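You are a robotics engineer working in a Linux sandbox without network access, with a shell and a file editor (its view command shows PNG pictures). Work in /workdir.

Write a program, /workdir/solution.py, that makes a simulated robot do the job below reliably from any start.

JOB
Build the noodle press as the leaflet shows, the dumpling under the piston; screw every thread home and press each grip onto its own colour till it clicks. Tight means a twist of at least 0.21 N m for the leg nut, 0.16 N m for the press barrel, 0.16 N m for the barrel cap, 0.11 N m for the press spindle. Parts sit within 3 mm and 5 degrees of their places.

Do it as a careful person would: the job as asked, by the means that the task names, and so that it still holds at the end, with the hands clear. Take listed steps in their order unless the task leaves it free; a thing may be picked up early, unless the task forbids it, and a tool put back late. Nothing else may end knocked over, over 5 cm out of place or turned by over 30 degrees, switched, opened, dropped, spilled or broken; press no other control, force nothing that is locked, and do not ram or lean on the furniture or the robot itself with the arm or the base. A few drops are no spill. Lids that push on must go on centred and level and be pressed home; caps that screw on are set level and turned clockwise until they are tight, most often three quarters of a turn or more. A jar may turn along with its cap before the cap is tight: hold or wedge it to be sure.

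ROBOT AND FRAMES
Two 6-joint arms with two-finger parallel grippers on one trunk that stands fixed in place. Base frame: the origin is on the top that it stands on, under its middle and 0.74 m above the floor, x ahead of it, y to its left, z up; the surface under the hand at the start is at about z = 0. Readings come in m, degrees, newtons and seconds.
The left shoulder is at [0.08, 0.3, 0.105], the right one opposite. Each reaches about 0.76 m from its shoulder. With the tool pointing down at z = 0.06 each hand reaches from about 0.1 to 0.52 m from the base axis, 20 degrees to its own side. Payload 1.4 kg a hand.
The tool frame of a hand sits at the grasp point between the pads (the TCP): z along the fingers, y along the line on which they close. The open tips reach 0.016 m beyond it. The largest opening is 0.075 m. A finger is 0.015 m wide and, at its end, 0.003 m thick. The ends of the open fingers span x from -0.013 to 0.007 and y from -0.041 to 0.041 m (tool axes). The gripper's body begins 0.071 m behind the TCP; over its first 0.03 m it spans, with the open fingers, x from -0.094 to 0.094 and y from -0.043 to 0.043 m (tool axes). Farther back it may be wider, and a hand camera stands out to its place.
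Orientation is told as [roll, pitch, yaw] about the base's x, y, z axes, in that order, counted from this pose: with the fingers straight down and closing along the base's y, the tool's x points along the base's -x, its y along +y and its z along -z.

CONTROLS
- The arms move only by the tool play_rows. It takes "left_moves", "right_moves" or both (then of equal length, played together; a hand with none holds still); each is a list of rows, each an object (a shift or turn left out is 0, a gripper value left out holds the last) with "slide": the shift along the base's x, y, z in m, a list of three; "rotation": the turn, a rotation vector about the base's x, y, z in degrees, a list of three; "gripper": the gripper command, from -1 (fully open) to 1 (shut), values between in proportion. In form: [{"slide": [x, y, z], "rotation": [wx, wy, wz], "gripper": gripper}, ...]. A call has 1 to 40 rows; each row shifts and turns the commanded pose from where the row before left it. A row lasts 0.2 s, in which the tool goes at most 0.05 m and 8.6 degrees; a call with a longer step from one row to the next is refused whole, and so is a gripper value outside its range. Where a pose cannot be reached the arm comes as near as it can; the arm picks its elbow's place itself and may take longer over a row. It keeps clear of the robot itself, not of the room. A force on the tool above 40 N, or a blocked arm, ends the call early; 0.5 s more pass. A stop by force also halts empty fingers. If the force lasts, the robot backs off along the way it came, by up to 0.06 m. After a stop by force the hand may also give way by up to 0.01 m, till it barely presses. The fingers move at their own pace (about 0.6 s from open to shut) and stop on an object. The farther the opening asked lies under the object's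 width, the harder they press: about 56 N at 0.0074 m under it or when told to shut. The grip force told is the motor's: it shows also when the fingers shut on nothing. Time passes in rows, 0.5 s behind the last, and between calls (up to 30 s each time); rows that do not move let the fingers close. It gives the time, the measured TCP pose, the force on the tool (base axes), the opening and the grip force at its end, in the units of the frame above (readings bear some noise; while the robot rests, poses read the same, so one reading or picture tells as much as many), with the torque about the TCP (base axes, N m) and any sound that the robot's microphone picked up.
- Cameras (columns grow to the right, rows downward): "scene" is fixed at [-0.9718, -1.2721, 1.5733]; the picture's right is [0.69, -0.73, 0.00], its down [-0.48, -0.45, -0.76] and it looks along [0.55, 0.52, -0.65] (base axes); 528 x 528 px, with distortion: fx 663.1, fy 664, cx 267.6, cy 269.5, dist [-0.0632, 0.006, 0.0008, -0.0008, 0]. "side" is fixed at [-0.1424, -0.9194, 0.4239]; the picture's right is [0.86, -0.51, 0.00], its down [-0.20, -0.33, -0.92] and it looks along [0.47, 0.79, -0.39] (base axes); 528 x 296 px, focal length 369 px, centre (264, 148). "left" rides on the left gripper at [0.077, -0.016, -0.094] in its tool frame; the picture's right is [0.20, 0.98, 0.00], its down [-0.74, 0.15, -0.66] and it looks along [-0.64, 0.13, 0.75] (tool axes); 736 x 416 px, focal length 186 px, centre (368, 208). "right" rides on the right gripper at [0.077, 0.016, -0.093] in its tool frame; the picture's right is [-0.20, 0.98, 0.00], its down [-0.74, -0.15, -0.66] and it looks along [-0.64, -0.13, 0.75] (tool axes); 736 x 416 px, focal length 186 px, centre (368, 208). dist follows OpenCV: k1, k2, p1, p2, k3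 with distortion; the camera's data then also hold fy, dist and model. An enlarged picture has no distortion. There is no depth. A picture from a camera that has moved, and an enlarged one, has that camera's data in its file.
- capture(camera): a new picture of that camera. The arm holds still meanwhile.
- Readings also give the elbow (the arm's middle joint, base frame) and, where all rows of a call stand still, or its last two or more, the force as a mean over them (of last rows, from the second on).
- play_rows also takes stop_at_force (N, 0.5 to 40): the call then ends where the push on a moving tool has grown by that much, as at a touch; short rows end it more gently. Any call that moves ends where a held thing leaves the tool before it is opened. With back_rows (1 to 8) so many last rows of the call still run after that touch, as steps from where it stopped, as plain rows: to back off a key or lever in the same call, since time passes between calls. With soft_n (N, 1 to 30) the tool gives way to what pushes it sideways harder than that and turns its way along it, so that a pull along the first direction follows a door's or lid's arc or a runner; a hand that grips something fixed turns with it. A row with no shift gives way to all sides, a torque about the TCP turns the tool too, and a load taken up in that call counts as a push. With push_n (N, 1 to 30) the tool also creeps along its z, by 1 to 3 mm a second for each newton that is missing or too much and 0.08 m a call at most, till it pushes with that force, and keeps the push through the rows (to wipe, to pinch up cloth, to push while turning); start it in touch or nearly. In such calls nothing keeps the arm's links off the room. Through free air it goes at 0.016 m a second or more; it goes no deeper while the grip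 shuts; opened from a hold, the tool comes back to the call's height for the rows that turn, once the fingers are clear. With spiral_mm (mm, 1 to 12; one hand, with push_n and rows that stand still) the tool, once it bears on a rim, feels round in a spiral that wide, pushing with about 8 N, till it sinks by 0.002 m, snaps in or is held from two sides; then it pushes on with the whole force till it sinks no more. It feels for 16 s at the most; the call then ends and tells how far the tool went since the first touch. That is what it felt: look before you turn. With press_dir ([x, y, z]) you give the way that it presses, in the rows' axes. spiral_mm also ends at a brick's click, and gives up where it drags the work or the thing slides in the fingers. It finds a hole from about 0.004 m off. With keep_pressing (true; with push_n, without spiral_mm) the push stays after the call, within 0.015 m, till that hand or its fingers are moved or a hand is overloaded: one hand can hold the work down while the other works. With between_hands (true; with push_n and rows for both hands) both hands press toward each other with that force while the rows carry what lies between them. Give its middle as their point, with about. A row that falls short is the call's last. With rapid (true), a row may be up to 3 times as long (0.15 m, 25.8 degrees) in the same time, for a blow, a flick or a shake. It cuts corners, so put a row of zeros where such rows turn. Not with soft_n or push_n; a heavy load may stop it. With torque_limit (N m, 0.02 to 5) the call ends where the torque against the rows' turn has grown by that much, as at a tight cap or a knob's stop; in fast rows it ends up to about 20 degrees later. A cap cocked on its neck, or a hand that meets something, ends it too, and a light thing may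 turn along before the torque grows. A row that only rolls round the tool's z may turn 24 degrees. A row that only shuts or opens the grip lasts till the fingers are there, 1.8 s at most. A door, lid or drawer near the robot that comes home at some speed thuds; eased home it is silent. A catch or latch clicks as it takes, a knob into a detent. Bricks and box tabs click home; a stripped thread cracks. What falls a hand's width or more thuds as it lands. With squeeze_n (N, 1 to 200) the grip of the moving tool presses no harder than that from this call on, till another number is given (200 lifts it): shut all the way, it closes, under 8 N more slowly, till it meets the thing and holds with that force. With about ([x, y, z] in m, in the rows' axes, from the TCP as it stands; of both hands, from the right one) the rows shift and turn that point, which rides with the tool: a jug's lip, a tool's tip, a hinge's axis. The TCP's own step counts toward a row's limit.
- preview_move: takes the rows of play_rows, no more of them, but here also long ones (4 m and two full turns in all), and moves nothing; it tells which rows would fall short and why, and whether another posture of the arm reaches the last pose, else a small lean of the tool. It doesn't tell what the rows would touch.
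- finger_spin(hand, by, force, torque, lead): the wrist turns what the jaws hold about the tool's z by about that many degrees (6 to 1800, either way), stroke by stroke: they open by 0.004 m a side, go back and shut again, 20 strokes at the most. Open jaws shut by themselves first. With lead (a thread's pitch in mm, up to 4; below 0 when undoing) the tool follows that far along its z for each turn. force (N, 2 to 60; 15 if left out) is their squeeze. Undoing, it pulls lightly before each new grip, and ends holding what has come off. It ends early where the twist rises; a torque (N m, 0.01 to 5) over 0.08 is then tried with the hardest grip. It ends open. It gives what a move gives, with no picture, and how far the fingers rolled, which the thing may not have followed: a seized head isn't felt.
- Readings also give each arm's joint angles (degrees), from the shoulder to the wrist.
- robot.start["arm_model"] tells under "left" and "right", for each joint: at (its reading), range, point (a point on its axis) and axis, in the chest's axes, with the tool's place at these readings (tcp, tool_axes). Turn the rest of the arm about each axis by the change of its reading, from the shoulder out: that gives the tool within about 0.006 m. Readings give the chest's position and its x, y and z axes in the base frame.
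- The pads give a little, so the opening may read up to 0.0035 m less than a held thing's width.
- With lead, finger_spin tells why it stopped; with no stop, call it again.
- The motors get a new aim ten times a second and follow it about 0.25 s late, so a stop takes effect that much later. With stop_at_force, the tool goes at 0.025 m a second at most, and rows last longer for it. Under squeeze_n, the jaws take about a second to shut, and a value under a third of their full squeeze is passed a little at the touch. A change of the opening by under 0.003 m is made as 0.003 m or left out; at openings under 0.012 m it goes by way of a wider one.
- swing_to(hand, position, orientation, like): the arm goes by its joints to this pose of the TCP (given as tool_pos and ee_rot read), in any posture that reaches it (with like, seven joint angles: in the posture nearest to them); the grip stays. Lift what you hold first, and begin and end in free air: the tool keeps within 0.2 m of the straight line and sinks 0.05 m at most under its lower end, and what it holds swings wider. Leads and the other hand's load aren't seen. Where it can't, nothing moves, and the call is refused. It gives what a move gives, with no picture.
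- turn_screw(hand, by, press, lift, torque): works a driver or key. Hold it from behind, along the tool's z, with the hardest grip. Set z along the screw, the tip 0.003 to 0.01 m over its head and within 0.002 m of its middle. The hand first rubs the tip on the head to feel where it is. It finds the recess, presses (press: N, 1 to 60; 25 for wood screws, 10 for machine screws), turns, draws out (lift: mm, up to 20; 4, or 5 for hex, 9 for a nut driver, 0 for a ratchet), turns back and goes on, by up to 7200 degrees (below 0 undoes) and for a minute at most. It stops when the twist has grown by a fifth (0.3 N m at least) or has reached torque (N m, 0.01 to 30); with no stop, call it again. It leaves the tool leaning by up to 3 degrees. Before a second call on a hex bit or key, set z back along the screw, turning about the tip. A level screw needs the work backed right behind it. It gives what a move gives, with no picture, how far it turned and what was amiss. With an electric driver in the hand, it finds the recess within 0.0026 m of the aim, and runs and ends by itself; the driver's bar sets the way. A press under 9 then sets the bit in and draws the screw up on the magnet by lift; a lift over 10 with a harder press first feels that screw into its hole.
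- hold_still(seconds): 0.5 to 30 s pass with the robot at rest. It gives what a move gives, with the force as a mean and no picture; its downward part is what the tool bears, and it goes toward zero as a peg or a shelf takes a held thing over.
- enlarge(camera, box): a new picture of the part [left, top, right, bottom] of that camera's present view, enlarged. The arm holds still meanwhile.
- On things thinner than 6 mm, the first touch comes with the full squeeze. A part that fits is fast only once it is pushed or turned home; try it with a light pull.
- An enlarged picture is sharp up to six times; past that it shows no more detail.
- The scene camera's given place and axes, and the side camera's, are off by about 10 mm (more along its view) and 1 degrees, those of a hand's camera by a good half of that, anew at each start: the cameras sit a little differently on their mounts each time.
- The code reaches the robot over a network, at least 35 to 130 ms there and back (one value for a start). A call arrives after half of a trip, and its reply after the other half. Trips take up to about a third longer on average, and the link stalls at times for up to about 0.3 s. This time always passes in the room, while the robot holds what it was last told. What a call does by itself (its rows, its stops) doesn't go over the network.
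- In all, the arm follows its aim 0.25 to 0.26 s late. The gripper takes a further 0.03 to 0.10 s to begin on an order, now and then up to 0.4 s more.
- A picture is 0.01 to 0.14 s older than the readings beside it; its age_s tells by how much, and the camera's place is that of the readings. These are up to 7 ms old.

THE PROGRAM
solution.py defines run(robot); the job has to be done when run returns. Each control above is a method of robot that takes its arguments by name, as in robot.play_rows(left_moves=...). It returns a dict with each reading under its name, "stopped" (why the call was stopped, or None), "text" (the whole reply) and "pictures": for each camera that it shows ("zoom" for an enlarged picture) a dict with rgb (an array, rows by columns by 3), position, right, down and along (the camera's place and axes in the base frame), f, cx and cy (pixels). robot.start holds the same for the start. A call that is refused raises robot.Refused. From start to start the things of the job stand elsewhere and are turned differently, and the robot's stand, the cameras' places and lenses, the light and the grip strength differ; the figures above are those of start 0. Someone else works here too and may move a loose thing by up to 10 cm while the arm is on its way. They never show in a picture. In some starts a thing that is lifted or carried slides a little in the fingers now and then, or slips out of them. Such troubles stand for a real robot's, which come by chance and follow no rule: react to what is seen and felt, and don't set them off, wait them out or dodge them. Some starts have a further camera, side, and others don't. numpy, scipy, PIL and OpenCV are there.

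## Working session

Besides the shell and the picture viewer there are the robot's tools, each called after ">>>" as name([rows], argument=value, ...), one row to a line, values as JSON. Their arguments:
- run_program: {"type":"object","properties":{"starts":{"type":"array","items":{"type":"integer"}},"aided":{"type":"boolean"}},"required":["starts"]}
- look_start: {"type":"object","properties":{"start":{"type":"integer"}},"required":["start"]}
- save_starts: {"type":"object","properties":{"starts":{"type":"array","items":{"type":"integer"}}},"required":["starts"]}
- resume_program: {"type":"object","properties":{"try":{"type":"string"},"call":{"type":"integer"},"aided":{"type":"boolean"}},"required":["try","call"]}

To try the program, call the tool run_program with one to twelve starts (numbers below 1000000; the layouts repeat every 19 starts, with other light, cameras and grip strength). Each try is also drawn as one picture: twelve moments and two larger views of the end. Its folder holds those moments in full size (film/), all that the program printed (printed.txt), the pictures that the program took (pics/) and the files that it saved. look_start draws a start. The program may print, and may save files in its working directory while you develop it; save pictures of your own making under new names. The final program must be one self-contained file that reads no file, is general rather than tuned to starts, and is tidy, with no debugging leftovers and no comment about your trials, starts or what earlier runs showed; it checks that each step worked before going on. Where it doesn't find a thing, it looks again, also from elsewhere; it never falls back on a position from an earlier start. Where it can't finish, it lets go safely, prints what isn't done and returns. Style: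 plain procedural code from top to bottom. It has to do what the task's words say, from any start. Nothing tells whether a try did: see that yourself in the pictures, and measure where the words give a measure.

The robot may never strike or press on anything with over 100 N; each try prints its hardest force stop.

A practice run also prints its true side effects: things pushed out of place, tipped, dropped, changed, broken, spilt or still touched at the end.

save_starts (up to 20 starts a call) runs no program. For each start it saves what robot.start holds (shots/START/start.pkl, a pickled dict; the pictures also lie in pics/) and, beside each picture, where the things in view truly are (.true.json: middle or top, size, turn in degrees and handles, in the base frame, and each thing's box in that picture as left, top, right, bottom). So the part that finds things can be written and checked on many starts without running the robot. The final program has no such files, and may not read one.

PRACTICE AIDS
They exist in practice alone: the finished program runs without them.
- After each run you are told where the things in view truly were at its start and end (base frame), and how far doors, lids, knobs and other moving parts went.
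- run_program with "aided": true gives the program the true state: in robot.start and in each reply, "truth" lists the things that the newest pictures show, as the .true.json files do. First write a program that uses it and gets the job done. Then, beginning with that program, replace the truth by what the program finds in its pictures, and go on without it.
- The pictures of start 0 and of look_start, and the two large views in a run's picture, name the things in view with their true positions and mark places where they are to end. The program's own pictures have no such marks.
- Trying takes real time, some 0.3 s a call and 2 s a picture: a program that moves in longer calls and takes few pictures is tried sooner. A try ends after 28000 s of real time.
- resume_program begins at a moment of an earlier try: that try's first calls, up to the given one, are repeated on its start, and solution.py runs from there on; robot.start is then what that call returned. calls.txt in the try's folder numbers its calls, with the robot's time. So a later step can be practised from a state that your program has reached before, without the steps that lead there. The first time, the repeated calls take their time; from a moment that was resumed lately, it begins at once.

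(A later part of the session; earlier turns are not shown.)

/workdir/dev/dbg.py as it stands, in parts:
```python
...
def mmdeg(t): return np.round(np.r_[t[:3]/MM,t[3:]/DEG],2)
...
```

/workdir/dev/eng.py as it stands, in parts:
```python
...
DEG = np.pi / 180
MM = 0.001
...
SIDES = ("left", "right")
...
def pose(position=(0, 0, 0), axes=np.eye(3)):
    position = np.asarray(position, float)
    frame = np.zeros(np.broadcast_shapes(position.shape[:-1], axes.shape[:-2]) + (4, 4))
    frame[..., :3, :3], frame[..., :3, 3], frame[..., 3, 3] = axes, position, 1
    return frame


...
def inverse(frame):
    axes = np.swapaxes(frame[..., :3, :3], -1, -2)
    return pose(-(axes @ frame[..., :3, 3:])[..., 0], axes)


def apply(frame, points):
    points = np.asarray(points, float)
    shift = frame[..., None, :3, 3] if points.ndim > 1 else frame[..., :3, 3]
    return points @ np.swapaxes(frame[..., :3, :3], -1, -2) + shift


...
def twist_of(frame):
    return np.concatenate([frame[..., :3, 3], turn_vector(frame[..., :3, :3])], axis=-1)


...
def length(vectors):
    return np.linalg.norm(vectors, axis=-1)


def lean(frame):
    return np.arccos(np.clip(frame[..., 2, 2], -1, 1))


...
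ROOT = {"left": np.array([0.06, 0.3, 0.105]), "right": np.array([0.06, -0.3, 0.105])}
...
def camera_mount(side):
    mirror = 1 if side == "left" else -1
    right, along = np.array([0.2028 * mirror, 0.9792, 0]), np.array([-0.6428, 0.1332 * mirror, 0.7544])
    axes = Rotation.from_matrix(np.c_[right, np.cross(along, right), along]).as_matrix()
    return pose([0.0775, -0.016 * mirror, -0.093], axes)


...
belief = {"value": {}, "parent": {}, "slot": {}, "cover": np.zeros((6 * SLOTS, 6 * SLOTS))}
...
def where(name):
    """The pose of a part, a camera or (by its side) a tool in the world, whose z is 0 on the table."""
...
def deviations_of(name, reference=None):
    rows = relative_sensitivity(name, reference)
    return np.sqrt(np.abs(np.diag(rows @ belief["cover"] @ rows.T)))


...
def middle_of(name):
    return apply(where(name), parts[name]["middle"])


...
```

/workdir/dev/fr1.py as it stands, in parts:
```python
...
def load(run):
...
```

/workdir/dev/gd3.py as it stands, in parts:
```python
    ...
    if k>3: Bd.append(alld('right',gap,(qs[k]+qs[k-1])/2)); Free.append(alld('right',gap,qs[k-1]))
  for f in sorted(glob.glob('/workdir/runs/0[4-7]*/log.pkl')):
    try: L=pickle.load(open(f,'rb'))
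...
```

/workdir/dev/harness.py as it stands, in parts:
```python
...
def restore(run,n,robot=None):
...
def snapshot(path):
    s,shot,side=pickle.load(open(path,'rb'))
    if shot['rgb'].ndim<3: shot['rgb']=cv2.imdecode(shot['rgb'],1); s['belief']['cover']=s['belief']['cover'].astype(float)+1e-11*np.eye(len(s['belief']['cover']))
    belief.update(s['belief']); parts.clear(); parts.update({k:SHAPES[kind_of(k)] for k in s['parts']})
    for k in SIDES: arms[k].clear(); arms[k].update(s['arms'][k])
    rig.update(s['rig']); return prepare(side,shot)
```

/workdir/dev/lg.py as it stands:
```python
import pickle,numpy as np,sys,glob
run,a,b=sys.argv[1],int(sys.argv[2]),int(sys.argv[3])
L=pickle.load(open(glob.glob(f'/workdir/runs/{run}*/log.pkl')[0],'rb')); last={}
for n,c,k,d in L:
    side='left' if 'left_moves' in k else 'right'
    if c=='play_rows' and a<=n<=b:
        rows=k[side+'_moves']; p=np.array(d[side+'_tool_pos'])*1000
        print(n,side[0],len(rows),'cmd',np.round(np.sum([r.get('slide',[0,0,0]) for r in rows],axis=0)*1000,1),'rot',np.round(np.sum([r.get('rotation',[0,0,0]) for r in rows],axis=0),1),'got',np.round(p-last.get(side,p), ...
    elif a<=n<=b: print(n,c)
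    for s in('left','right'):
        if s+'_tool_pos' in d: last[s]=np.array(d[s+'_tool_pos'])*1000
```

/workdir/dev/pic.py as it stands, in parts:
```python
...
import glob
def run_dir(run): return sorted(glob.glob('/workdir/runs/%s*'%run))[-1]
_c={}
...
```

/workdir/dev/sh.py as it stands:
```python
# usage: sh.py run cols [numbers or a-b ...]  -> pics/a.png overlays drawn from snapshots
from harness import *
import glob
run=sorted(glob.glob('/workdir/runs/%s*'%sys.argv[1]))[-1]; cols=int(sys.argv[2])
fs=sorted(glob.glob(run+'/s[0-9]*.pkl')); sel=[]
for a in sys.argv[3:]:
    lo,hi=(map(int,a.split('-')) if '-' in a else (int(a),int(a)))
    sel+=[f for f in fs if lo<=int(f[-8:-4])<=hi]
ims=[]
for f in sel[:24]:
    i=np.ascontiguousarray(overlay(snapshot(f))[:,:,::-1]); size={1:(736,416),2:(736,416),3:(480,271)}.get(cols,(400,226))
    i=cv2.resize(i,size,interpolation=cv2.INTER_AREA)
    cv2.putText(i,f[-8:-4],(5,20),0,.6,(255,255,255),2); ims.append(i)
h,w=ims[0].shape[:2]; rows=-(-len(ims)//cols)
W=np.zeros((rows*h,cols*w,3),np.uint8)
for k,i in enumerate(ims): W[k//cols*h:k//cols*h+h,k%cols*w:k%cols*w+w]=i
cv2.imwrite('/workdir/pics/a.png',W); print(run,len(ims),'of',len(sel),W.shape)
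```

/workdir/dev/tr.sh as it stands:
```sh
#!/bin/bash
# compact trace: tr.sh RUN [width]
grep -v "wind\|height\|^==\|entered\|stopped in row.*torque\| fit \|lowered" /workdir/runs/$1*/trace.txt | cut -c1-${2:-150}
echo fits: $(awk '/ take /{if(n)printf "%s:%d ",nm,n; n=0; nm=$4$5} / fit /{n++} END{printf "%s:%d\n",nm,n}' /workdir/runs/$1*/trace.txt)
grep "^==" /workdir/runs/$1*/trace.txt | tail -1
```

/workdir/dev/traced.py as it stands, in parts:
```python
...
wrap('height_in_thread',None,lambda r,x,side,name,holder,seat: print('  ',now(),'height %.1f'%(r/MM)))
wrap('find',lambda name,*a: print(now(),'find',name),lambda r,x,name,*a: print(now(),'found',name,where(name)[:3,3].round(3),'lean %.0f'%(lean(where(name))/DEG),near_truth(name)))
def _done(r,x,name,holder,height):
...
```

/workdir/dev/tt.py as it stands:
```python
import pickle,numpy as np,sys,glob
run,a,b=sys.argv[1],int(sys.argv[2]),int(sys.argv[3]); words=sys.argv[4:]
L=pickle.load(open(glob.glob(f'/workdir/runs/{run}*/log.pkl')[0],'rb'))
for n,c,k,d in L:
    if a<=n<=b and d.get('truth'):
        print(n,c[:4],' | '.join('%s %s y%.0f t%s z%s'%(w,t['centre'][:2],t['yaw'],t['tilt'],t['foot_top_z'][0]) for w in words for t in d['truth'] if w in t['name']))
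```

```bash
cd /workdir && dev/tr.sh 076 140 | grep -v "way round\|tighten \| take \(leg\|nut\)" ; grep -c OK /tmp/mc1.txt; grep FAIL /tmp/mc1.txt | cut -c1-220
```

```text
  gauge [11.82 -2.24  1.9 ] median 1.7 missing: []
[122 t143] take dish right cost 1.17 placing 0.35 tilt 33 [0.163 0.196 0.   ]
dish: the fingers did not close on it
[142 t167] take dish right cost 1.64 placing 0.46 tilt 33 [0.162 0.195 0.   ]
dish: something is in the hand's way
[150 t172] take dish right cost 2.45 placing 0.63 tilt 34 [0.16  0.194 0.001]
   [165 t183] SLID dish 0.66 [ 7.2 10.   3.6  3.2 -1.2 -5.3]
   [166] TROUBLE in order: it slipped out of the hand
dish: it slipped out of the hand
[168 t187] find dish
   [172 t197] looked from elsewhere dish 0.99 [([0.164, 0.225], 134.0, 0, 0.0)]
[172 t197] found dish [0.163 0.205 0.001] lean 0 [([0.164, 0.225], 134.0, 0, 0.0)]
[176 t199] take dish right cost 3.17 placing 1.01 tilt 39 [0.163 0.205 0.001]
dish: it is no longer where it was
[189 t210] take dish right cost 3.63 placing 1.07 tilt 43 [0.165 0.221 0.001]
   [205 t221] SLID dish 0.43 [ 3.2  1.1  2.6  1.  -1.4 -1.5]
   [206] TROUBLE in order: it slipped out of the hand
dish: it slipped out of the hand
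[208 t226] find dish
   [212 t235] looked from elsewhere dish 0.17 [([0.172, 0.261], 123.0, 0, 0.0)]
[220 t243] found dish [ 0.17   0.264 -0.001] lean 1 [([0.172, 0.261], 123.0, 0, 0.0)]
[222 t243] take dish right cost 4.31 placing 0.62 tilt 36 [ 0.17   0.264 -0.001]
dish: something is in the hand's way
[307 t255] take dish right cost 4.71 placing 0.52 tilt 34 [ 0.174  0.262 -0.001]
   [323 t276] SLID dish 0.76 [-0.6  9.6  2.  -1.8 -0.8 -0.2]
   [324] TROUBLE in order: it slipped out of the hand
dish: it slipped out of the hand
[326 t280] find dish
   [330 t290] looked from elsewhere dish 0.99 [([0.173, 0.284], 123.0, 0, 0.0)]
[330 t290] found dish [ 0.171  0.286 -0.   ] lean 0 [([0.173, 0.284], 123.0, 0, 0.0)]
[331 t290] take dish right cost 3.60 placing 0.64 tilt 33 [ 0.171  0.286 -0.   ]
dish: something is in the hand's way
[338 t300] FAILED dish [([0.173, 0.284], 123.0, 0, 0.0)]
[369 t342] DONE leg 1 [([0.29, -0.265], -82.0, 0, 0.014)]
[406 t388] DONE leg 2 [([0.419, -0.317], -51.0, 0, 0.014)]
[446 t440] DONE leg 3 [([0.399, -0.179], -22.0, 0, 0.014)]
[446 t440] take plate right cost 0.92 placing 0.74 tilt 15 [ 0.283 -0.02  -0.   ]
[483 t487] DONE plate []
   [575] left hand out of reach, approached as far as the arm can: row 24 (row 24: the arm would meet the robot's body; short by 0.015 m and
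nut 1: the way to it is blocked
nut 1: the hand would come too near the robot's body
nut 1: the way to it is blocked
nut 1: the hand would come too near the robot's body
nut 1: the way to it is blocked
nut 1: the way to it is blocked
   [709] right hand out of reach, approached as far as the arm can: row 4 (row 4: the arm would meet the robot's body; short by 0.006 m and 
nut 1: the way to it is blocked
nut 1: the hand would come too near the robot's body
[750 t580] FAILED nut 1 [([0.133, -0.237], -26.0, 0, 0.0)]
   [827 t735] tightened True twist 0.52 F[-3  0 -2] T0.52 g25.0 [18.0, -96.0, 95.0, 98.0]
[829 t737] DONE nut 2 [([0.418, -0.317], -132.0, 0, 0.094)]
nut 3: something is in the hand's way
   [866 t782] pull True [ 0.7  0.7  0.3 -1.6] F[1 1 1] T0.01 g25.0 [([0.369, -0.254, 0.018], 98.0, 0, [0.0, 0.036])]
   [872 t788] looked from elsewhere nut 3 0.29 []
   [874 t791] looked from elsewhere nut 3 0.32 []
nut 3: it is not where it was put
[874 t791] find nut 3
   [876 t794] looked from elsewhere nut 3 0.08 []
[884 t804] found nut 3 [ 0.271 -0.118  0.001] lean 0 [([0.256, -0.123], -68.0, 0, 0.0)]
   [912 t837] pull True [ 1.3  1.7  1.1 -2.5] F[2 1 1] T0.01 g26.5 [([0.369, -0.254, 0.018], 98.0, 0, [0.0, 0.036])]
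   [918 t842] looked from elsewhere nut 3 0.51 []
nut 3: it does not sit in its thread
   [922 t848] looked from elsewhere nut 3 0.62 []
   [954 t891] tightened False twist 0.03 F[3 0 2] T0.04 g0.0 [18.0, -96.0, 95.0, 98.0]
   [968 t909] looked from elsewhere nut 3 0.49 []
   [975] stopped in row 1 (right hand): the held thing left the tool; the commanded pose is now the measured one
   [995 t946] tightened False twist -0.01 F[-3 -1 -1] T-0.01 g0.0 [18.0, -96.0, 95.0, 98.0]
   [1001 t953] looked from elsewhere nut 3 0.44 []
   [1003 t956] looked from elsewhere nut 3 0.49 []
   [1008] stopped in row 6 (right hand): the held thing left the tool; the commanded pose is now the measured one
   [1025] stopped in row 4 (right hand): the held thing left the tool; the commanded pose is now the measured one
   [1025 t988] tightened False twist 0.09 F[-3  0 -1] T0.05 g0.0 [18.0, -96.0, 95.0, 98.0]
nut 3: it does not sit in its thread
   [1030 t994] looked from elsewhere nut 3 0.77 []
   [1042 t1010] looked from elsewhere nut 3 0.64 []
   [1067 t1046] tightened False twist 0.09 F[-1  2  0] T0.05 g0.0 [18.0, -96.0, 95.0, 98.0]
   [1072] stopped in row 6 (right hand): the held thing left the tool; the commanded pose is now the measured one
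   [1091] stopped in row 4 (right hand): the held thing left the tool; the commanded pose is now the measured one
   [1091 t1079] tightened False twist 0.03 F[0 0 0] T0.03 g0.0 [18.0, -96.0, 95.0, 98.0]
   [1097 t1085] looked from elsewhere nut 3 0.71 []
   [1103] stopped in row 7 (right hand): the held thing left the tool; the commanded pose is now the measured one
   [1119 t1117] tightened True twist 0.51 F[-3 -2 -1] T0.50 g23.9 [18.0, -96.0, 95.0, 98.0]
[1121 t1119] DONE nut 3 []
[1121 t1119] take die right cost 0.82 placing 0.78 tilt 15 [ 0.119 -0.54  -0.   ]
[1148 t1151] DONE die [([0.369, -0.254], 106.0, 0, 0.094)]
[1256 t1153] take barrel right cost 4.82 placing 1.24 tilt 53 [ 0.411  0.274 -0.   ]
[1270 t1180] DROP barrel u 0.34 at [0.506 0.044 0.115] base [ 0.39  -0.245]
barrel: dropped
[1273 t1183] find barrel
[1281 t1200] found barrel [ 0.409 -0.061  0.037] lean 97 [([0.377, -0.105], 155.0, 98, -0.018)]
[1281 t1200] take barrel right cost 2.17 placing 1.63 tilt 75 [ 0.409 -0.061  0.037]
[1297 t1219] set down barrel
[1307 t1238] take barrel right cost 1.17 placing 0.65 tilt 60 [ 0.093 -0.568  0.038]
   [1336 t1279] pull True [ 1.1  0.4  2.  -1.2] F[ 2 -1 -1] T0.01 g54.6 [([0.369, -0.254, 0.018], 98.0, 0, [0.0, 0.036])]
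   [1368 t1354] tightened True twist 0.72 F[6 0 4] T0.71 g54.6 [18.0, -96.0, -129.0, 98.0]
[1371 t1358] DONE barrel [([0.37, -0.254], -129.0, 0, 0.094)]
[1371 t1358] take dumpling right cost 3.72 placing 1.21 tilt 38 [0.546 0.088 0.001]
dumpling: something is in the hand's way
[1424 t1365] take dumpling right cost 4.58 placing 1.46 tilt 45 [0.552 0.096 0.001]
   [1435] stopped in row 1 (right hand): the held thing left the tool; the commanded pose is now the measured one
[1439 t1387] DROP dumpling u 0.93 at [ 0.417 -0.225  0.198] base [ 0.391 -0.246]
dumpling: dropped
[1442 t1390] find dumpling
   [1444 t1395] looked from elsewhere dumpling 0.39 []
[1449 t1401] found dumpling [ 0.503 -0.426 -0.001] lean 0 [([0.474, -0.437], -129.0, 0, 0.0)]
[1449 t1401] take dumpling right cost 2.94 placing 1.68 tilt 45 [ 0.503 -0.426 -0.001]
   [1459] stopped in row 1 (right hand): the held thing left the tool; the commanded pose is now the measured one
dumpling: it does not show in the hand
[1464 t1417] find dumpling
   [1466 t1422] looked from elsewhere dumpling 0.07 [([0.482, -0.404], -149.0, 87, -0.01)]
[1473 t1432] found dumpling [ 0.518 -0.408  0.018] lean 87 [([0.482, -0.404], -149.0, 87, -0.01)]
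[1488 t1450] take dumpling right cost 2.13 placing 0.72 tilt 105 [ 0.518 -0.408  0.018]
   [1501] stopped in row 1 (right hand): the held thing left the tool; the commanded pose is now the measured one
dumpling: the fingers did not close on it
[1523 t1470] take dumpling right cost 2.98 placing 0.65 tilt 90 [ 0.519 -0.408  0.018]
   [1533] stopped in row 1 (right hand): the held thing left the tool; the commanded pose is now the measured one
[1536 t1500] set down dumpling
[1596 t1521] take dumpling right cost 3.77 placing 2.41 tilt 127 [ 0.162 -0.083  0.021]
   [1609] stopped in row 1 (right hand): the held thing left the tool; the commanded pose is now the measured one
[1613 t1548] set down dumpling
[1624 t1562] take dumpling right cost 3.20 placing 1.54 tilt 158 [ 0.144 -0.098  0.036]
dumpling: it is no longer where it was
[1631 t1570] find dumpling
   [1634 t1573] looked from elsewhere dumpling 0.30 [([0.131, -0.097], -41.0, 180, 0.0)]
dumpling: what was taken for it is something else
[1648 t1589] find dumpling
   [1653 t1599] looked from elsewhere dumpling 0.22 [([0.131, -0.097], -41.0, 180, 0.0)]
dumpling: what was taken for it is something else
[1660 t1604] find dumpling
   [1663 t1606] looked from elsewhere dumpling 0.27 [([0.131, -0.097], -41.0, 180, 0.0)]
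dumpling: what was taken for it is something else
[1688 t1631] FAILED dumpling []
[1688 t1631] take piston right cost 0.75 placing 0.71 tilt 30 [ 0.213 -0.584  0.   ]
[1703 t1652] DROP piston u 0.78 at [ 0.384 -0.29   0.22 ] base [ 0.39  -0.245]
piston: dropped
[1706 t1655] find piston
[1718 t1668] found piston [ 0.34  -0.354  0.025] lean 90 [([0.31, -0.376], -13.0, 90, -0.001)]
[1718 t1668] take piston right cost 3.26 placing 2.05 tilt 53 [ 0.34  -0.354  0.025]
[1733 t1686] set down piston
[1743 t1700] take piston right cost 1.09 placing 0.76 tilt 30 [ 0.079 -0.545  0.   ]
   [1780 t1750] looked from elsewhere piston 0.50 []
piston: it does not sit in its place
   [1782 t1753] looked from elsewhere piston 0.59 []
[1793 t1755] RESCUE piston right 0.2
[1793 t1755] take piston right cost 0.18 placing 0.00 tilt 65 [ 0.393 -0.244  0.125]
piston: it is no longer where it was
[1800 t1776] find piston
   [1805 t1784] looked from elsewhere piston 0.23 []
   [1824 t1810] combing; truth [([0.37, -0.254], 5, 0.097)]
   [1831 t1818] comb ['0.48', '0.47', '0.46', '0.43'] [ 0.386 -0.194  0.038]
   [1832 t1818] comb ['0.59', '0.54', '0.53', '0.52'] [ 0.366 -0.224  0.043]
   [1833 t1818] comb ['0.55', '0.51', '0.47', '0.47'] [ 0.44  -0.285  0.061]
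   [1834 t1818] comb ['0.60', '0.60', '0.60', '0.57'] [ 0.501 -0.251  0.024]
   [1835 t1818] comb ['0.60', '0.60', '0.55', '0.55'] [ 0.391 -0.177  0.038]
   [1836 t1818] comb ['0.52', '0.50', '0.49', '0.48'] [ 0.409 -0.256  0.119]
   [1838 t1818] comb ['0.62', '0.62', '0.62', '0.61'] [ 0.469 -0.301  0.024]
   [1839 t1818] comb ['0.46', '0.45', '0.45', '0.45'] [ 0.417 -0.267  0.118]
   [1841 t1818] comb ['0.58', '0.55', '0.50', '0.49'] [ 0.35  -0.211  0.118]
   [1842 t1818] comb ['0.57', '0.56', '0.56', '0.54'] [ 0.383 -0.185  0.118]
   [1845 t1818] comb ['0.71', '0.70', '0.70', '0.70'] [ 0.388 -0.38   0.028]
   [1846 t1818] comb ['0.62', '0.61', '0.60', '0.58'] [ 0.511 -0.247  0.024]
   [1847 t1818] comb ['0.73', '0.70', '0.69', '0.69'] [ 0.368 -0.399  0.026]
   [1848 t1818] comb ['0.58', '0.48', '0.48', '0.47'] [ 0.541 -0.168  0.025]
   [1850 t1818] comb ['0.54', '0.43', '0.43', '0.42'] [ 0.541 -0.116  0.025]
   [1853 t1840] comb ['0.52', '0.50', '0.45', '0.43'] [ 0.368 -0.218  0.041]
   [1854 t1840] comb ['0.57', '0.53', '0.51', '0.51'] [ 0.302 -0.213  0.039]
   [1857 t1840] comb ['0.70', '0.69', '0.68', '0.67'] [ 0.406 -0.188  0.039]
   [1859 t1840] comb ['0.47', '0.44', '0.42', '0.41'] [ 0.349 -0.368  0.025]
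   [1860 t1840] comb ['0.53', '0.53', '0.52', '0.50'] [ 0.473 -0.284  0.039]
   [1861 t1840] comb ['0.79', '0.74', '0.73', '0.72'] [ 0.342 -0.173  0.039]
   [1862 t1840] comb ['0.54', '0.50', '0.49', '0.48'] [ 0.415 -0.31   0.119]
   [1863 t1840] comb ['0.64', '0.63', '0.59', '0.58'] [ 0.43  -0.195  0.039]
   [1868 t1840] comb ['0.57', '0.56', '0.55', '0.54'] [ 0.347 -0.396  0.026]
   [1869 t1840] comb ['0.68', '0.66', '0.65', '0.65'] [ 0.344 -0.396  0.026]
   [1875 t1859] comb ['0.51', '0.44', '0.42', '0.41'] [ 0.393 -0.193  0.038]
   [1876 t1859] comb ['0.66', '0.62', '0.60', '0.59'] [ 0.344 -0.225  0.038]
   [1878 t1859] comb ['0.63', '0.57', '0.52', '0.51'] [ 0.513 -0.238  0.024]
   [1879 t1859] comb ['0.59', '0.55', '0.54', '0.53'] [ 0.396 -0.181  0.038]
   [1880 t1859] comb ['0.56', '0.56', '0.54', '0.53'] [ 0.433 -0.226  0.118]
   [1882 t1859] comb ['0.64', '0.63', '0.63', '0.62'] [ 0.49  -0.328  0.025]
   [1883 t1859] comb ['0.49', '0.42', '0.42', '0.41'] [ 0.399 -0.291  0.118]
   [1885 t1859] comb ['0.50', '0.48', '0.48', '0.47'] [ 0.357 -0.224  0.094]
   [1886 t1859] comb ['0.54', '0.54', '0.54', '0.53'] [ 0.38  -0.204  0.118]
   [1888 t1859] comb ['0.70', '0.69', '0.68', '0.67'] [ 0.369 -0.4    0.024]
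   [1889 t1859] comb ['0.75', '0.74', '0.73', '0.71'] [ 0.518 -0.267  0.024]
   [1890 t1859] comb ['0.73', '0.72', '0.72', '0.71'] [ 0.347 -0.398  0.027]
   [1891 t1859] comb ['0.57', '0.51', '0.49', '0.49'] [ 0.541 -0.18   0.025]
   [1893 t1859] comb ['0.62', '0.46', '0.44', '0.44'] [ 0.537 -0.088  0.025]
piston: it was not found
[1893 t1859] find piston
   [1895 t1878] looked from elsewhere piston 0.50 []
piston: what was taken for it is something else
[1903 t1886] find piston
   [1906 t1889] looked from elsewhere piston 0.47 []
piston: what was taken for it is something else
[1917 t1902] find piston
   [1920 t1906] looked from elsewhere piston 0.33 []
   [1954 t1951] combing; truth [([0.37, -0.254], 5, 0.097)]
   [1959 t1957] comb ['0.46', '0.45', '0.45', '0.45'] [ 0.34  -0.194  0.039]
piston: what was taken for it is something else
[1963 t1963] find piston
   [1966 t1967] looked from elsewhere piston 0.51 []
piston: what was taken for it is something else
[2009 t2027] FAILED piston []
[2013 t2030] take cap right cost 2.20 placing 1.23 tilt 23 [ 0.169 -0.387  0.   ]
   [2021] right hand out of reach, approached as far as the arm can: row 4 (row 4: the arm would meet the robot's body; short by 0.007 m and
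cap: the way to it is blocked
[2026 t2042] take cap right cost 2.81 placing 1.47 tilt 23 [ 0.169 -0.387  0.   ]
cap: the way to it is blocked
[2053 t2048] take cap right cost 3.05 placing 1.34 tilt 23 [ 0.169 -0.387  0.   ]
cap: the way to it is blocked
[2121 t2071] take cap right cost 3.58 placing 1.79 tilt 23 [ 0.169 -0.387  0.   ]
   [2140] heard: thud
[2140 t2089] DROP cap u 0.66 at [ 0.307 -0.311  0.173] base [ 0.391 -0.244]
cap: dropped
[2143 t2092] find cap
cap: what was taken for it is something else
[2161 t2110] find cap
cap: what was taken for it is something else
[2174 t2125] find cap
cap: what was taken for it is something else
[2180 t2132] find cap
cap: what was taken for it is something else
[2201 t2158] FAILED cap []
Not done: dish, nut 1, dumpling, piston, cap, spindle, red grip, green grip
fits: leg1:1 leg2:3 leg3:3 plateright:1 nut2:1 nut3:2 nut3:2 dieright:2 barrelright:2 pistonright:1 capright:0
== [2202] end  sim 2162 real 2711 (waiting 2244)
315
58 FAIL L1 dumpling r96 z36 lean 94 [0.43 0.18] 11s ['l c1.7/1.0 t10', 'down 90', 'l c2.1/1.5 t37', 'down 180', 'l c1.5/1.1 t23', 'hover']
90 FAIL L2 dumpling r395 z21 lean 94 [0.42 0.28] 1s ['l c3.0/2.0 t34', 'down 180', 'l c2.1/1.2 t30', 'hover']
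117 FAIL L5 nut 1 r7 z24 lean 0 [ 0.31 -0.16] 30s ['no grasp was found', 'no grasp was found']
119 FAIL L13 nut 3 r288 z20 lean 90 [ 0.47 -0.07] 142s ['l c-2.4/-1.0 t38', 'down 90', 'l c-2.4/-1.0 t10', 'down 90', 'l c-2.2/-1.0 t15', 'down 90', 'l c-2.4/-1.0 t4', 'down 90', 'no grasp was found', 'l c-2.4/-1.0 t23',
234 FAIL L11 dumpling r64 z129 lean 87 [ 0.41 -0.22] 1s ['r c2.0/0.8 t62', 'down 180', 'r c1.7/1.2 t23', 'hover']
```

```bash
cd /workdir/dev && cat > cal.py <<'E'
from harness import *
import glob
run=sys.argv[1]
for f in sorted(glob.glob(f'/workdir/runs/{run}*/ck_*.pkl'),key=lambda f:int(f.split('_')[-1][:-4]))[::int(sys.argv[2])]:
    n=int(f.split('_')[-1][:-4]); restore(run,n)
    for s in SIDES:
        v=belief['value']; print(n,s[0],'root',mmdeg(twist_of(pose(-ROOT[s])@v[s+' root'])).round(1),'off',(v[s+' offsets']/DEG).round(1),'sag',(v[s+' sag']/DEG).round(2)[1:],'cam',mmdeg(twist_of(inverse(camera_mount(s))@v[s+' camera'])).round(1))
E
python cal.py 076 4; python cal.py 075 10; python cal.py 074 9;  cd ..; python dev/sh.py 076 3 126-167
```

```text
118 l root [11.8 -1.9  1.5  0.1 -0.8  0.7] off [ 0.7  0.3  0.1  2.   1.5 -2.5] sag [0.02 0.12 0.18 0.48 0.  ] cam [ 2.7  2.5 11.4 -0.2  0.1  0.1]
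118 r root [ 4.2  2.2  2.3  0.1 -0.5  0.8] off [ 0.8  0.1 -0.4 -4.   0.1  1. ] sag [0.06 0.09 0.42 0.62 0.  ] cam [-0.1  0.5  0.5 -0.   0.  -0.1]
446 l root [ 8.2 -5.3 -0.6  0.2 -0.7  0.9] off [ 0.9  0.2 -0.2  2.1  1.6 -2.4] sag [0.01 0.11 0.34 0.51 0.  ] cam [ 2.8  2.6 12.1 -0.2  0.1  0.1]
446 r root [ 4.8 -2.2  1.8  0.  -0.5  1. ] off [ 1.   0.1 -0.5 -3.9  0.1  1.4] sag [0.03 0.09 0.14 0.68 0.  ] cam [ 0.4  0.9  0.4  0.1 -0.3  0.2]
1121 l root [ 7.9 -5.9 -0.3  0.2 -0.7  0.9] off [ 0.9  0.1 -0.3  2.1  1.6 -2.4] sag [0.01 0.12 0.32 0.51 0.  ] cam [ 2.9  2.5 12.1 -0.2  0.1  0.1]
1121 r root [ 5.5 -2.8  2.9  0.  -0.5  1. ] off [ 1.   0.1 -0.2 -4.1  0.2  1.5] sag [ 0.03  0.06  0.33  0.87 -0.  ] cam [ 0.6  0.5  0.8  0.1 -0.3  0.3]
2009 l root [ 6.8 -5.  -0.1  0.2 -0.7  1. ] off [ 1.   0.2 -0.3  2.   1.6 -2.3] sag [ 0.01  0.13  0.31  0.41 -0.  ] cam [ 3.   2.4 12.  -0.2  0.1  0.1]
2009 r root [ 6.7 -2.   1.5  0.1 -0.5  1.2] off [ 1.1  0.  -0.3 -3.9  0.2  1.3] sag [0.03 0.07 0.38 0.83 0.  ] cam [ 0.4  0.7  0.3  0.1 -0.3  0.1]
134 l root [-13.7   2.5   0.6   0.   -1.   -0.1] off [-0.1  0.6 -0.6 -1.6 -0.4  4.7] sag [ 0.01  0.1   0.38  0.67 -0.  ] cam [-6.   3.6 -4.9  0.4 -0.3 -0.4]
134 r root [-1.7 -0.8 -2.7 -0.2 -1.3 -0. ] off [-0.   0.4 -0.   0.7  0.5  1.2] sag [0.07 0.06 0.39 0.47 0.  ] cam [ 1.  -0.9  4.7  0.3  0.4  0. ]
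947 l root [-12.4   3.    1.1   0.   -1.   -0.1] off [-0.1  0.6 -0.2 -1.7 -0.4  4.9] sag [ 0.02  0.05  0.39  0.64 -0.  ] cam [-5.3  3.8 -5.1  0.4 -0.5 -0.2]
947 r root [-2.7 -1.1 -0.6 -0.1 -1.2 -0.1] off [-0.1  0.6  0.4  0.5  0.5  1.3] sag [0.05 0.07 0.15 0.57 0.  ] cam [ 1.  -1.7  5.7  0.4  0.3  0. ]
104 l root [-8.   4.8 -0.9 -0.1 -1.4  0.1] off [ 0.1  0.7 -0.1 -1.8  0.5  0.2] sag [ 0.05  0.02  0.34  0.39 -0.  ] cam [-4.2  3.4  2.4 -0.4  0.4  0.3]
104 r root [-2.2  7.5 -0.9 -0.  -0.9  0.3] off [ 0.3 -0.1 -0.3 -1.1 -1.4  1.7] sag [ 0.07  0.07  0.36  0.46 -0.  ] cam [-4.3  2.2 -8.9  0.   0.1  0.1]
/workdir/runs/076_start9 9 of 9 (813, 1440, 3)
```

View /workdir/pics/a.png

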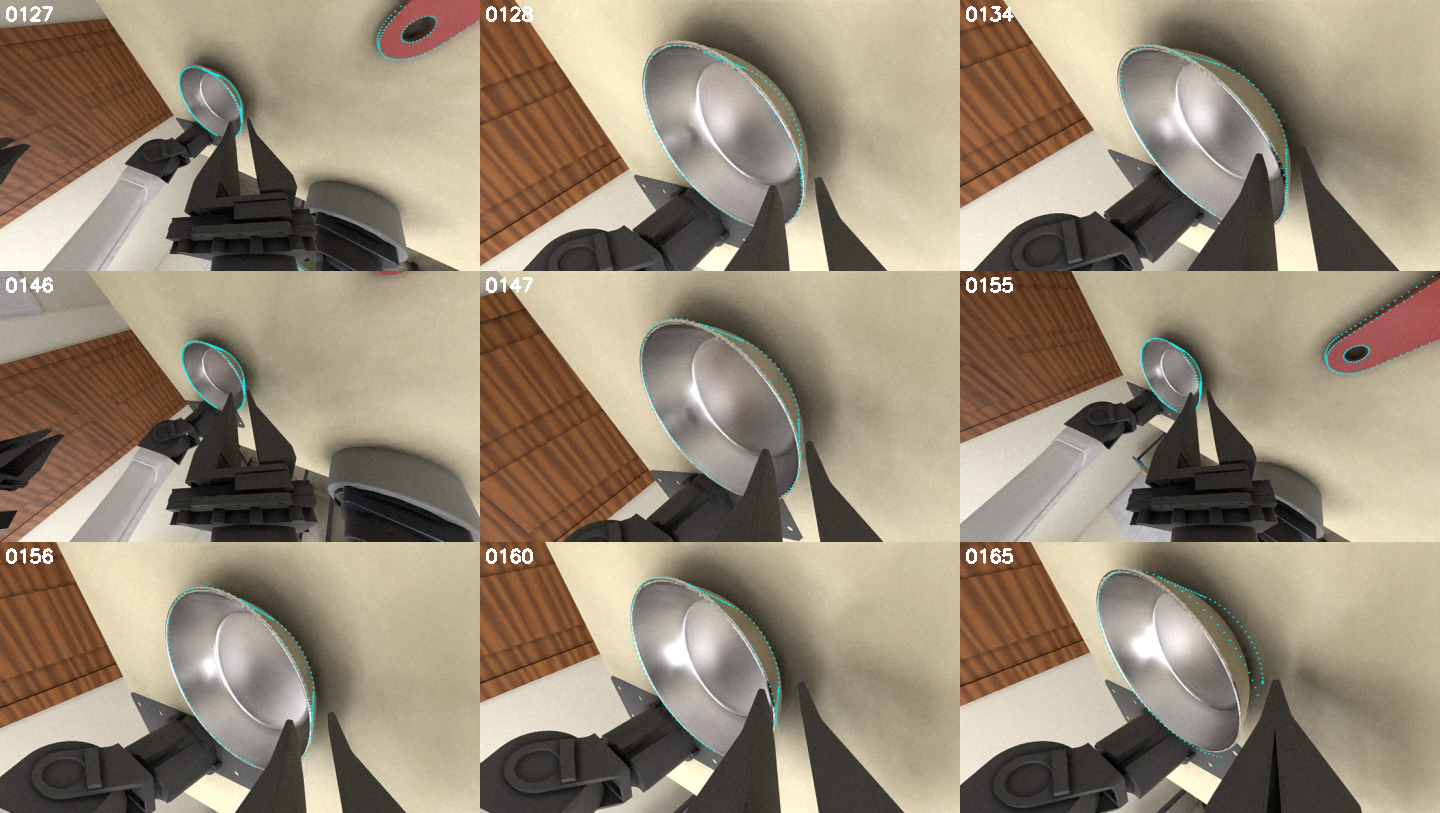

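```bash
cd /workdir && python dev/lg.py 076 128 142 1 | cut -c1-200;  python dev/lg.py 076 153 167 1 | cut -c1-200; python dev/tt.py 076 126 167 "noodle dish" | awk '{k=$3$4$5$6$7$8$9} k!=p{print} {p=k}' | cut -c1-100
```

```text
128 enlarge
129 preview_move
130 r 4 cmd [ 6.4 -2.7 -2.7] rot [-1.   0.1  4.5] got [ 7.2  0.6 -1.9] F [-1.4, -3.2, -0.1] gap 0.0164  {} [  77   10    0  119   22   81 -102]
131 r 2 cmd [ 1.9 -0.   1.6] rot [ 0.6 -0.  -0.2] got [ 1.  -3.1 -2.7] F [0.3, 2.1, -0.1] gap 0.0164  {} [  76   10    0  120   22   81 -103]
132 r 2 cmd [1.9 2.9 3.4] rot [ 0.7 -0.1 -1.2] got [0.4 3.7 4. ] F [0.4, -1.1, -1.5] gap 0.0164  {} [  76   10    0  119   22   81 -103]
133 r 4 cmd [ -1.   14.6 -24.4] rot [-0.2 -0.2 -0. ] got [ -1.1  13.3 -23.2] F [0.1, -2.1, 0.8] gap 0.0164  {} [  77   15    0  118   18   81 -102]
134 enlarge
135 r 3 cmd [-2.8  5.  -7. ] rot [ 0.1 -0.3  1.8] got [-2.2  4.8 -7.2] F [0.0, -3.8, 0.3] gap 0.0164  {} [  77   17    0  118   16   81 -102]
136 r 2 cmd [-0.3 -5.3 -2.4] rot [-1.1  0.2 -0.1] got [ 0.7 -0.8 -0.4] F [0.5, 1.0, 0.4] gap 0.0164  {} [  77   17    0  118   16   81 -103]
137 r 1 cmd [0 0 0] rot [0 0 0] got [-0.8  0.6  0.3] F [-0.2, -1.7, -0.9] gap 0.0047  {'squeeze_n': 200} [  77   17    0  118   16   81 -102]
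138 r 1 cmd [0 0 0] rot [0 0 0] got [-0.3 -0.5 -0.4] F [-0.2, 0.3, -0.1] gap 0.0166  {'squeeze_n': 200} [  77   17    0  118   16   81 -102]
139 r 4 cmd [ -0.3 -22.2  33.1] rot [-0.   0.3  0.3] got [  2.1 -21.7  32. ] F [0.6, 2.0, 0.2] gap 0.0166  {} [  76    9    0  120   23   80 -104]
140 preview_move
141 r 1 cmd [0 0 0] rot [0 0 0] got [-0.6 -0.7 -0.3] F [0.1, 3.0, -1.0] gap 0.0195  {'squeeze_n': 200} [  76    9    0  120   23   80 -104]
142 preview_move
153 r 4 cmd [18.9 -7.5 43. ] rot [6.5 0.  4.1] got [20.7 -8.4 41.6] F [-0.1, 3.1, 0.8] gap 0.0156  {} [ 79   3   0 120  21  88 -90]
154 r 5 cmd [ -2.9   4.2 -46.8] rot [-6.5 -5.1 15.6] got [ -2.5   3.6 -45. ] F [0.2, 0.4, 1.7] gap 0.0156  {} [  77    9    0  122   19   84 -108]
155 capture
156 enlarge
157 preview_move
158 r 2 cmd [ 4.  -1.7  0.5] rot [-0.7 -0.7 -0.4] got [1.9 1.8 0.3] F [-0.4, -2.5, -0.6] gap 0.0156  {} [  77    9    0  122   19   84 -108]
159 r 4 cmd [  0.6  16.9 -20.9] rot [ 0.8  0.4 -0.9] got [  1.7  17.  -17.6] F [-0.8, -3.9, 3.2] gap 0.0156  {} [  77   14    0  121   14   84 -108]
160 enlarge
161 r 4 cmd [ -2.2  13.3 -10.7] rot [-1.   0.6  2.1] got [  1.2  14.6 -10.2] F [0.1, -3.1, 1.5] gap 0.0156  {} [  78   18    0  117   14   84 -108]
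162 r 2 cmd [0.9 1.7 2.6] rot [ 1.3  0.3 -0.7] got [-0.6 -2.7 -2.9] F [1.0, 3.7, 0.5] gap 0.0156  {} [  77   18    0  118   14   84 -108]
163 r 2 cmd [ 1.4 -2.  -0.1] rot [-0.8 -0.2 -0. ] got [1.7 0.9 1.7] F [-0.2, -1.3, -1.5] gap 0.0156  {} [  77   18    0  118   14   84 -108]
164 r 1 cmd [0 0 0] rot [0 0 0] got [-0.9 -0.2 -0.5] F [0.3, -0.7, -0.1] gap 0.0  {'squeeze_n': 200} [  77   18    0  118   14   84 -108]
165 enlarge
167 r 1 cmd [0 0 0] rot [0 0 0] got [ 0.  -0.5 23.9] F [0.6, 1.5, -0.7] gap 0.012  {'squeeze_n': 200} [  77   16    0  115   20   84 -108]
126 play noodle dish [0.158, 0.192] y90 t0 z0.0
137 play noodle dish [0.154, 0.19] y93 t7 z-0.004
138 play noodle dish [0.155, 0.191] y93 t0 z0.0
159 play noodle dish [0.157, 0.204] y94 t0 z0.0
161 play noodle dish [0.155, 0.217] y98 t31 z-0.008
162 play noodle dish [0.152, 0.213] y102 t38 z-0.015
163 play noodle dish [0.154, 0.223] y103 t17 z-0.008
164 play noodle dish [0.164, 0.225] y134 t0 z0.0
```

```bash
cd /workdir/dev && cat > bt.py <<'E'
# belief against truth in snapshots: bt.py RUN A B name truthword
from harness import *
import glob
run,a,b,name,word=sys.argv[1],int(sys.argv[2]),int(sys.argv[3]),sys.argv[4],sys.argv[5]
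d=sorted(glob.glob('/workdir/runs/%s*'%run))[-1]; L={n:r for n,c,k,r in pickle.load(open(d+'/log.pkl','rb'))}
M={int(l[1:l.index(']')]):l for l in open(d+'/matches.txt')}
for f in sorted(glob.glob(d+'/s[0-9]*.pkl')):
    n=int(f[-8:-4])
    if a<=n<=b:
        p=snapshot(f); s=p['side']; tr=[t for t in L[n].get('truth',[]) if word in t['name']]
        if name not in parts: print(n,'-',[t['centre'] for t in tr]); continue
        tr.sort(key=lambda t:length(np.array(t['centre'])-middle_of(name)))
        m=re.search(name+r' ([\d.]+)',M.get(n,''))
        print(n,s[0],belief['parent'][name],'bel',(middle_of(name)/MM).round(1),'lean %.0f'%(lean(where(name))/DEG),'tru',tr and (tr[0]['centre'],tr[0]['tilt']),'in tool',(apply(inverse(where(s)),middle_of(name))/MM).round(1),'sd',(deviations_of(name,s)[:3]/MM).round(1),m and m.group(1))
E
python bt.py 076 100 215 dish dish; grep -h "noodle dish" /dev/null; python - <<'E'
import pickle,glob,numpy as np
for f in sorted(glob.glob('/workdir/runs/0[5-7]*/log.pkl')):
    L=pickle.load(open(f,'rb')); g=[]
    for n,c,k,d in L[:340]:
        if c=='play_rows':
            s='left' if 'left_moves' in k else 'right'
            if len(k[s+'_moves'])==1 and k[s+'_moves'][0].get('gripper')==1 and d[s+'_finger_gap']<.011: g.append(round(d[s+'_finger_gap']*1000,1))
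    print(f[14:17],g,end='; ')
E
sed -n '/"dish": shape/,+3p' ../src/p2_shapes.py
```

```text
100 - [[0.158, 0.192, 0.014]]
102 - [[0.158, 0.192, 0.014]]
105 - [[0.158, 0.192, 0.014]]
109 - [[0.158, 0.192, 0.014]]
113 - [[0.158, 0.192, 0.014]]
116 - [[0.158, 0.192, 0.014]]
127 r None bel [162.9 196.3  14. ] lean 0 tru ([0.158, 0.192, 0.014], 0) in tool [  1.  -38.4  77.1] sd [0.5 0.6 0.6] 0.69
128 r None bel [163.3 196.1  14. ] lean 0 tru ([0.158, 0.192, 0.014], 0) in tool [  1.3 -38.   77.1] sd [0.4 0.6 0.6] 0.66
134 r None bel [162.1 195.5  14. ] lean 0 tru ([0.158, 0.192, 0.014], 0) in tool [ -2.2 -38.5  49.1] sd [0.4 0.6 0.6] 0.55
146 r None bel [160.7 193.8  14.2] lean 0 tru ([0.155, 0.191, 0.014], 0) in tool [ -2.9 -35.3  75. ] sd [0.5 1.  0.8] 0.85
147 r None bel [159.8 193.6  14.5] lean 1 tru ([0.155, 0.191, 0.014], 0) in tool [ -3.4 -35.3  74.5] sd [0.4 0.8 0.6] 0.68
155 r None bel [161.5 193.3  14.3] lean 0 tru ([0.155, 0.191, 0.014], 0) in tool [ -1.8 -39.1  75.1] sd [0.5 0.7 0.7] 0.82
156 r None bel [160.8 193.5  14.3] lean 0 tru ([0.155, 0.191, 0.014], 0) in tool [ -1.7 -39.7  75.2] sd [0.5 0.5 0.6] 0.71
160 r None bel [163.4 205.2  14.7] lean 0 tru ([0.157, 0.204, 0.014], 0) in tool [ -4.3 -43.5  57.7] sd [0.5 0.6 0.6] 0.76
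165 r right bel [170.5 214.1  18.3] lean 3 tru ([0.164, 0.225, 0.014], 0) in tool [  5.3 -48.3  41.4] sd [0.6 0.8 0.7] 0.66
172 l None bel [163.4 205.2  14.7] lean 0 tru ([0.164, 0.225, 0.014], 0) in tool [ 30.1  40.  133.1] sd [4.2 3.9 1.5] 0.99
182 r None bel [165.3 217.9  16.2] lean 2 tru ([0.164, 0.225, 0.014], 0) in tool [  6.8 -54.3  82.2] sd [0.5 1.3 0.7] 0.78
183 r None bel [165.2 220.8  15.2] lean 1 tru ([0.164, 0.225, 0.014], 0) in tool [  6.5 -55.7  85.1] sd [0.4 0.9 0.6] 0.66
193 r None bel [164.9 221.3  15.1] lean 1 tru ([0.164, 0.225, 0.014], 0) in tool [ 15.4 -38.1  77.7] sd [0.4 0.8 0.6] 0.74
194 r None bel [164.9 221.4  15.1] lean 1 tru ([0.164, 0.225, 0.014], 0) in tool [ 15.3 -38.1  77.8] sd [0.3 0.7 0.6] 0.56
199 r None bel [164.6 233.5  14.8] lean 1 tru ([0.164, 0.237, 0.014], 0) in tool [ 11.9 -39.6  55.3] sd [0.4 0.9 0.6] 0.67
205 r right bel [167.4 234.1  17.3] lean 1 tru ([0.172, 0.261, 0.014], 0) in tool [ 17.  -43.8  33.8] sd [0.4 0.9 0.6] 0.43
212 l None bel [164.6 233.5  14.8] lean 1 tru ([0.172, 0.261, 0.014], 0) in tool [  3.5  77.6 123. ] sd [2.8 2.5 1.5] 0.17
215 - [[0.172, 0.261, 0.014]]
050 []; 051 []; 052 []; 053 []; 054 []; 055 []; 056 []; 056 []; 056 []; 057 []; 058 []; 059 []; 060 []; 061 [4.5]; 062 []; 063 [4.2]; 064 [2.9]; 065 [2.9]; 066 [3.2]; 067 [3.6]; 068 [2.8]; 069 [3.1]; 073 [0.0]; 074 [3.0, 0.0, 0.0, 3.7, 0.0]; 075 [3.0, 0.0, 4.3, 0.0, 0.0]; 076 [4.7, 0.0, 0.0, 0.0];     "dish": shape("pale", 0, turned([(0, 0), (38, 0), (55.7, 28), (36, 2), (0, 2)], (1, 2), (1,))),
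    "leg": shape(
        "pale", 4, block(7, 7, 0, 70.4, shown="top bottom sides"), turned([(4, 70.4), (4, 95), (3, 96), (0, 96)], (2,), (0,))),
    "plate": shape(
```

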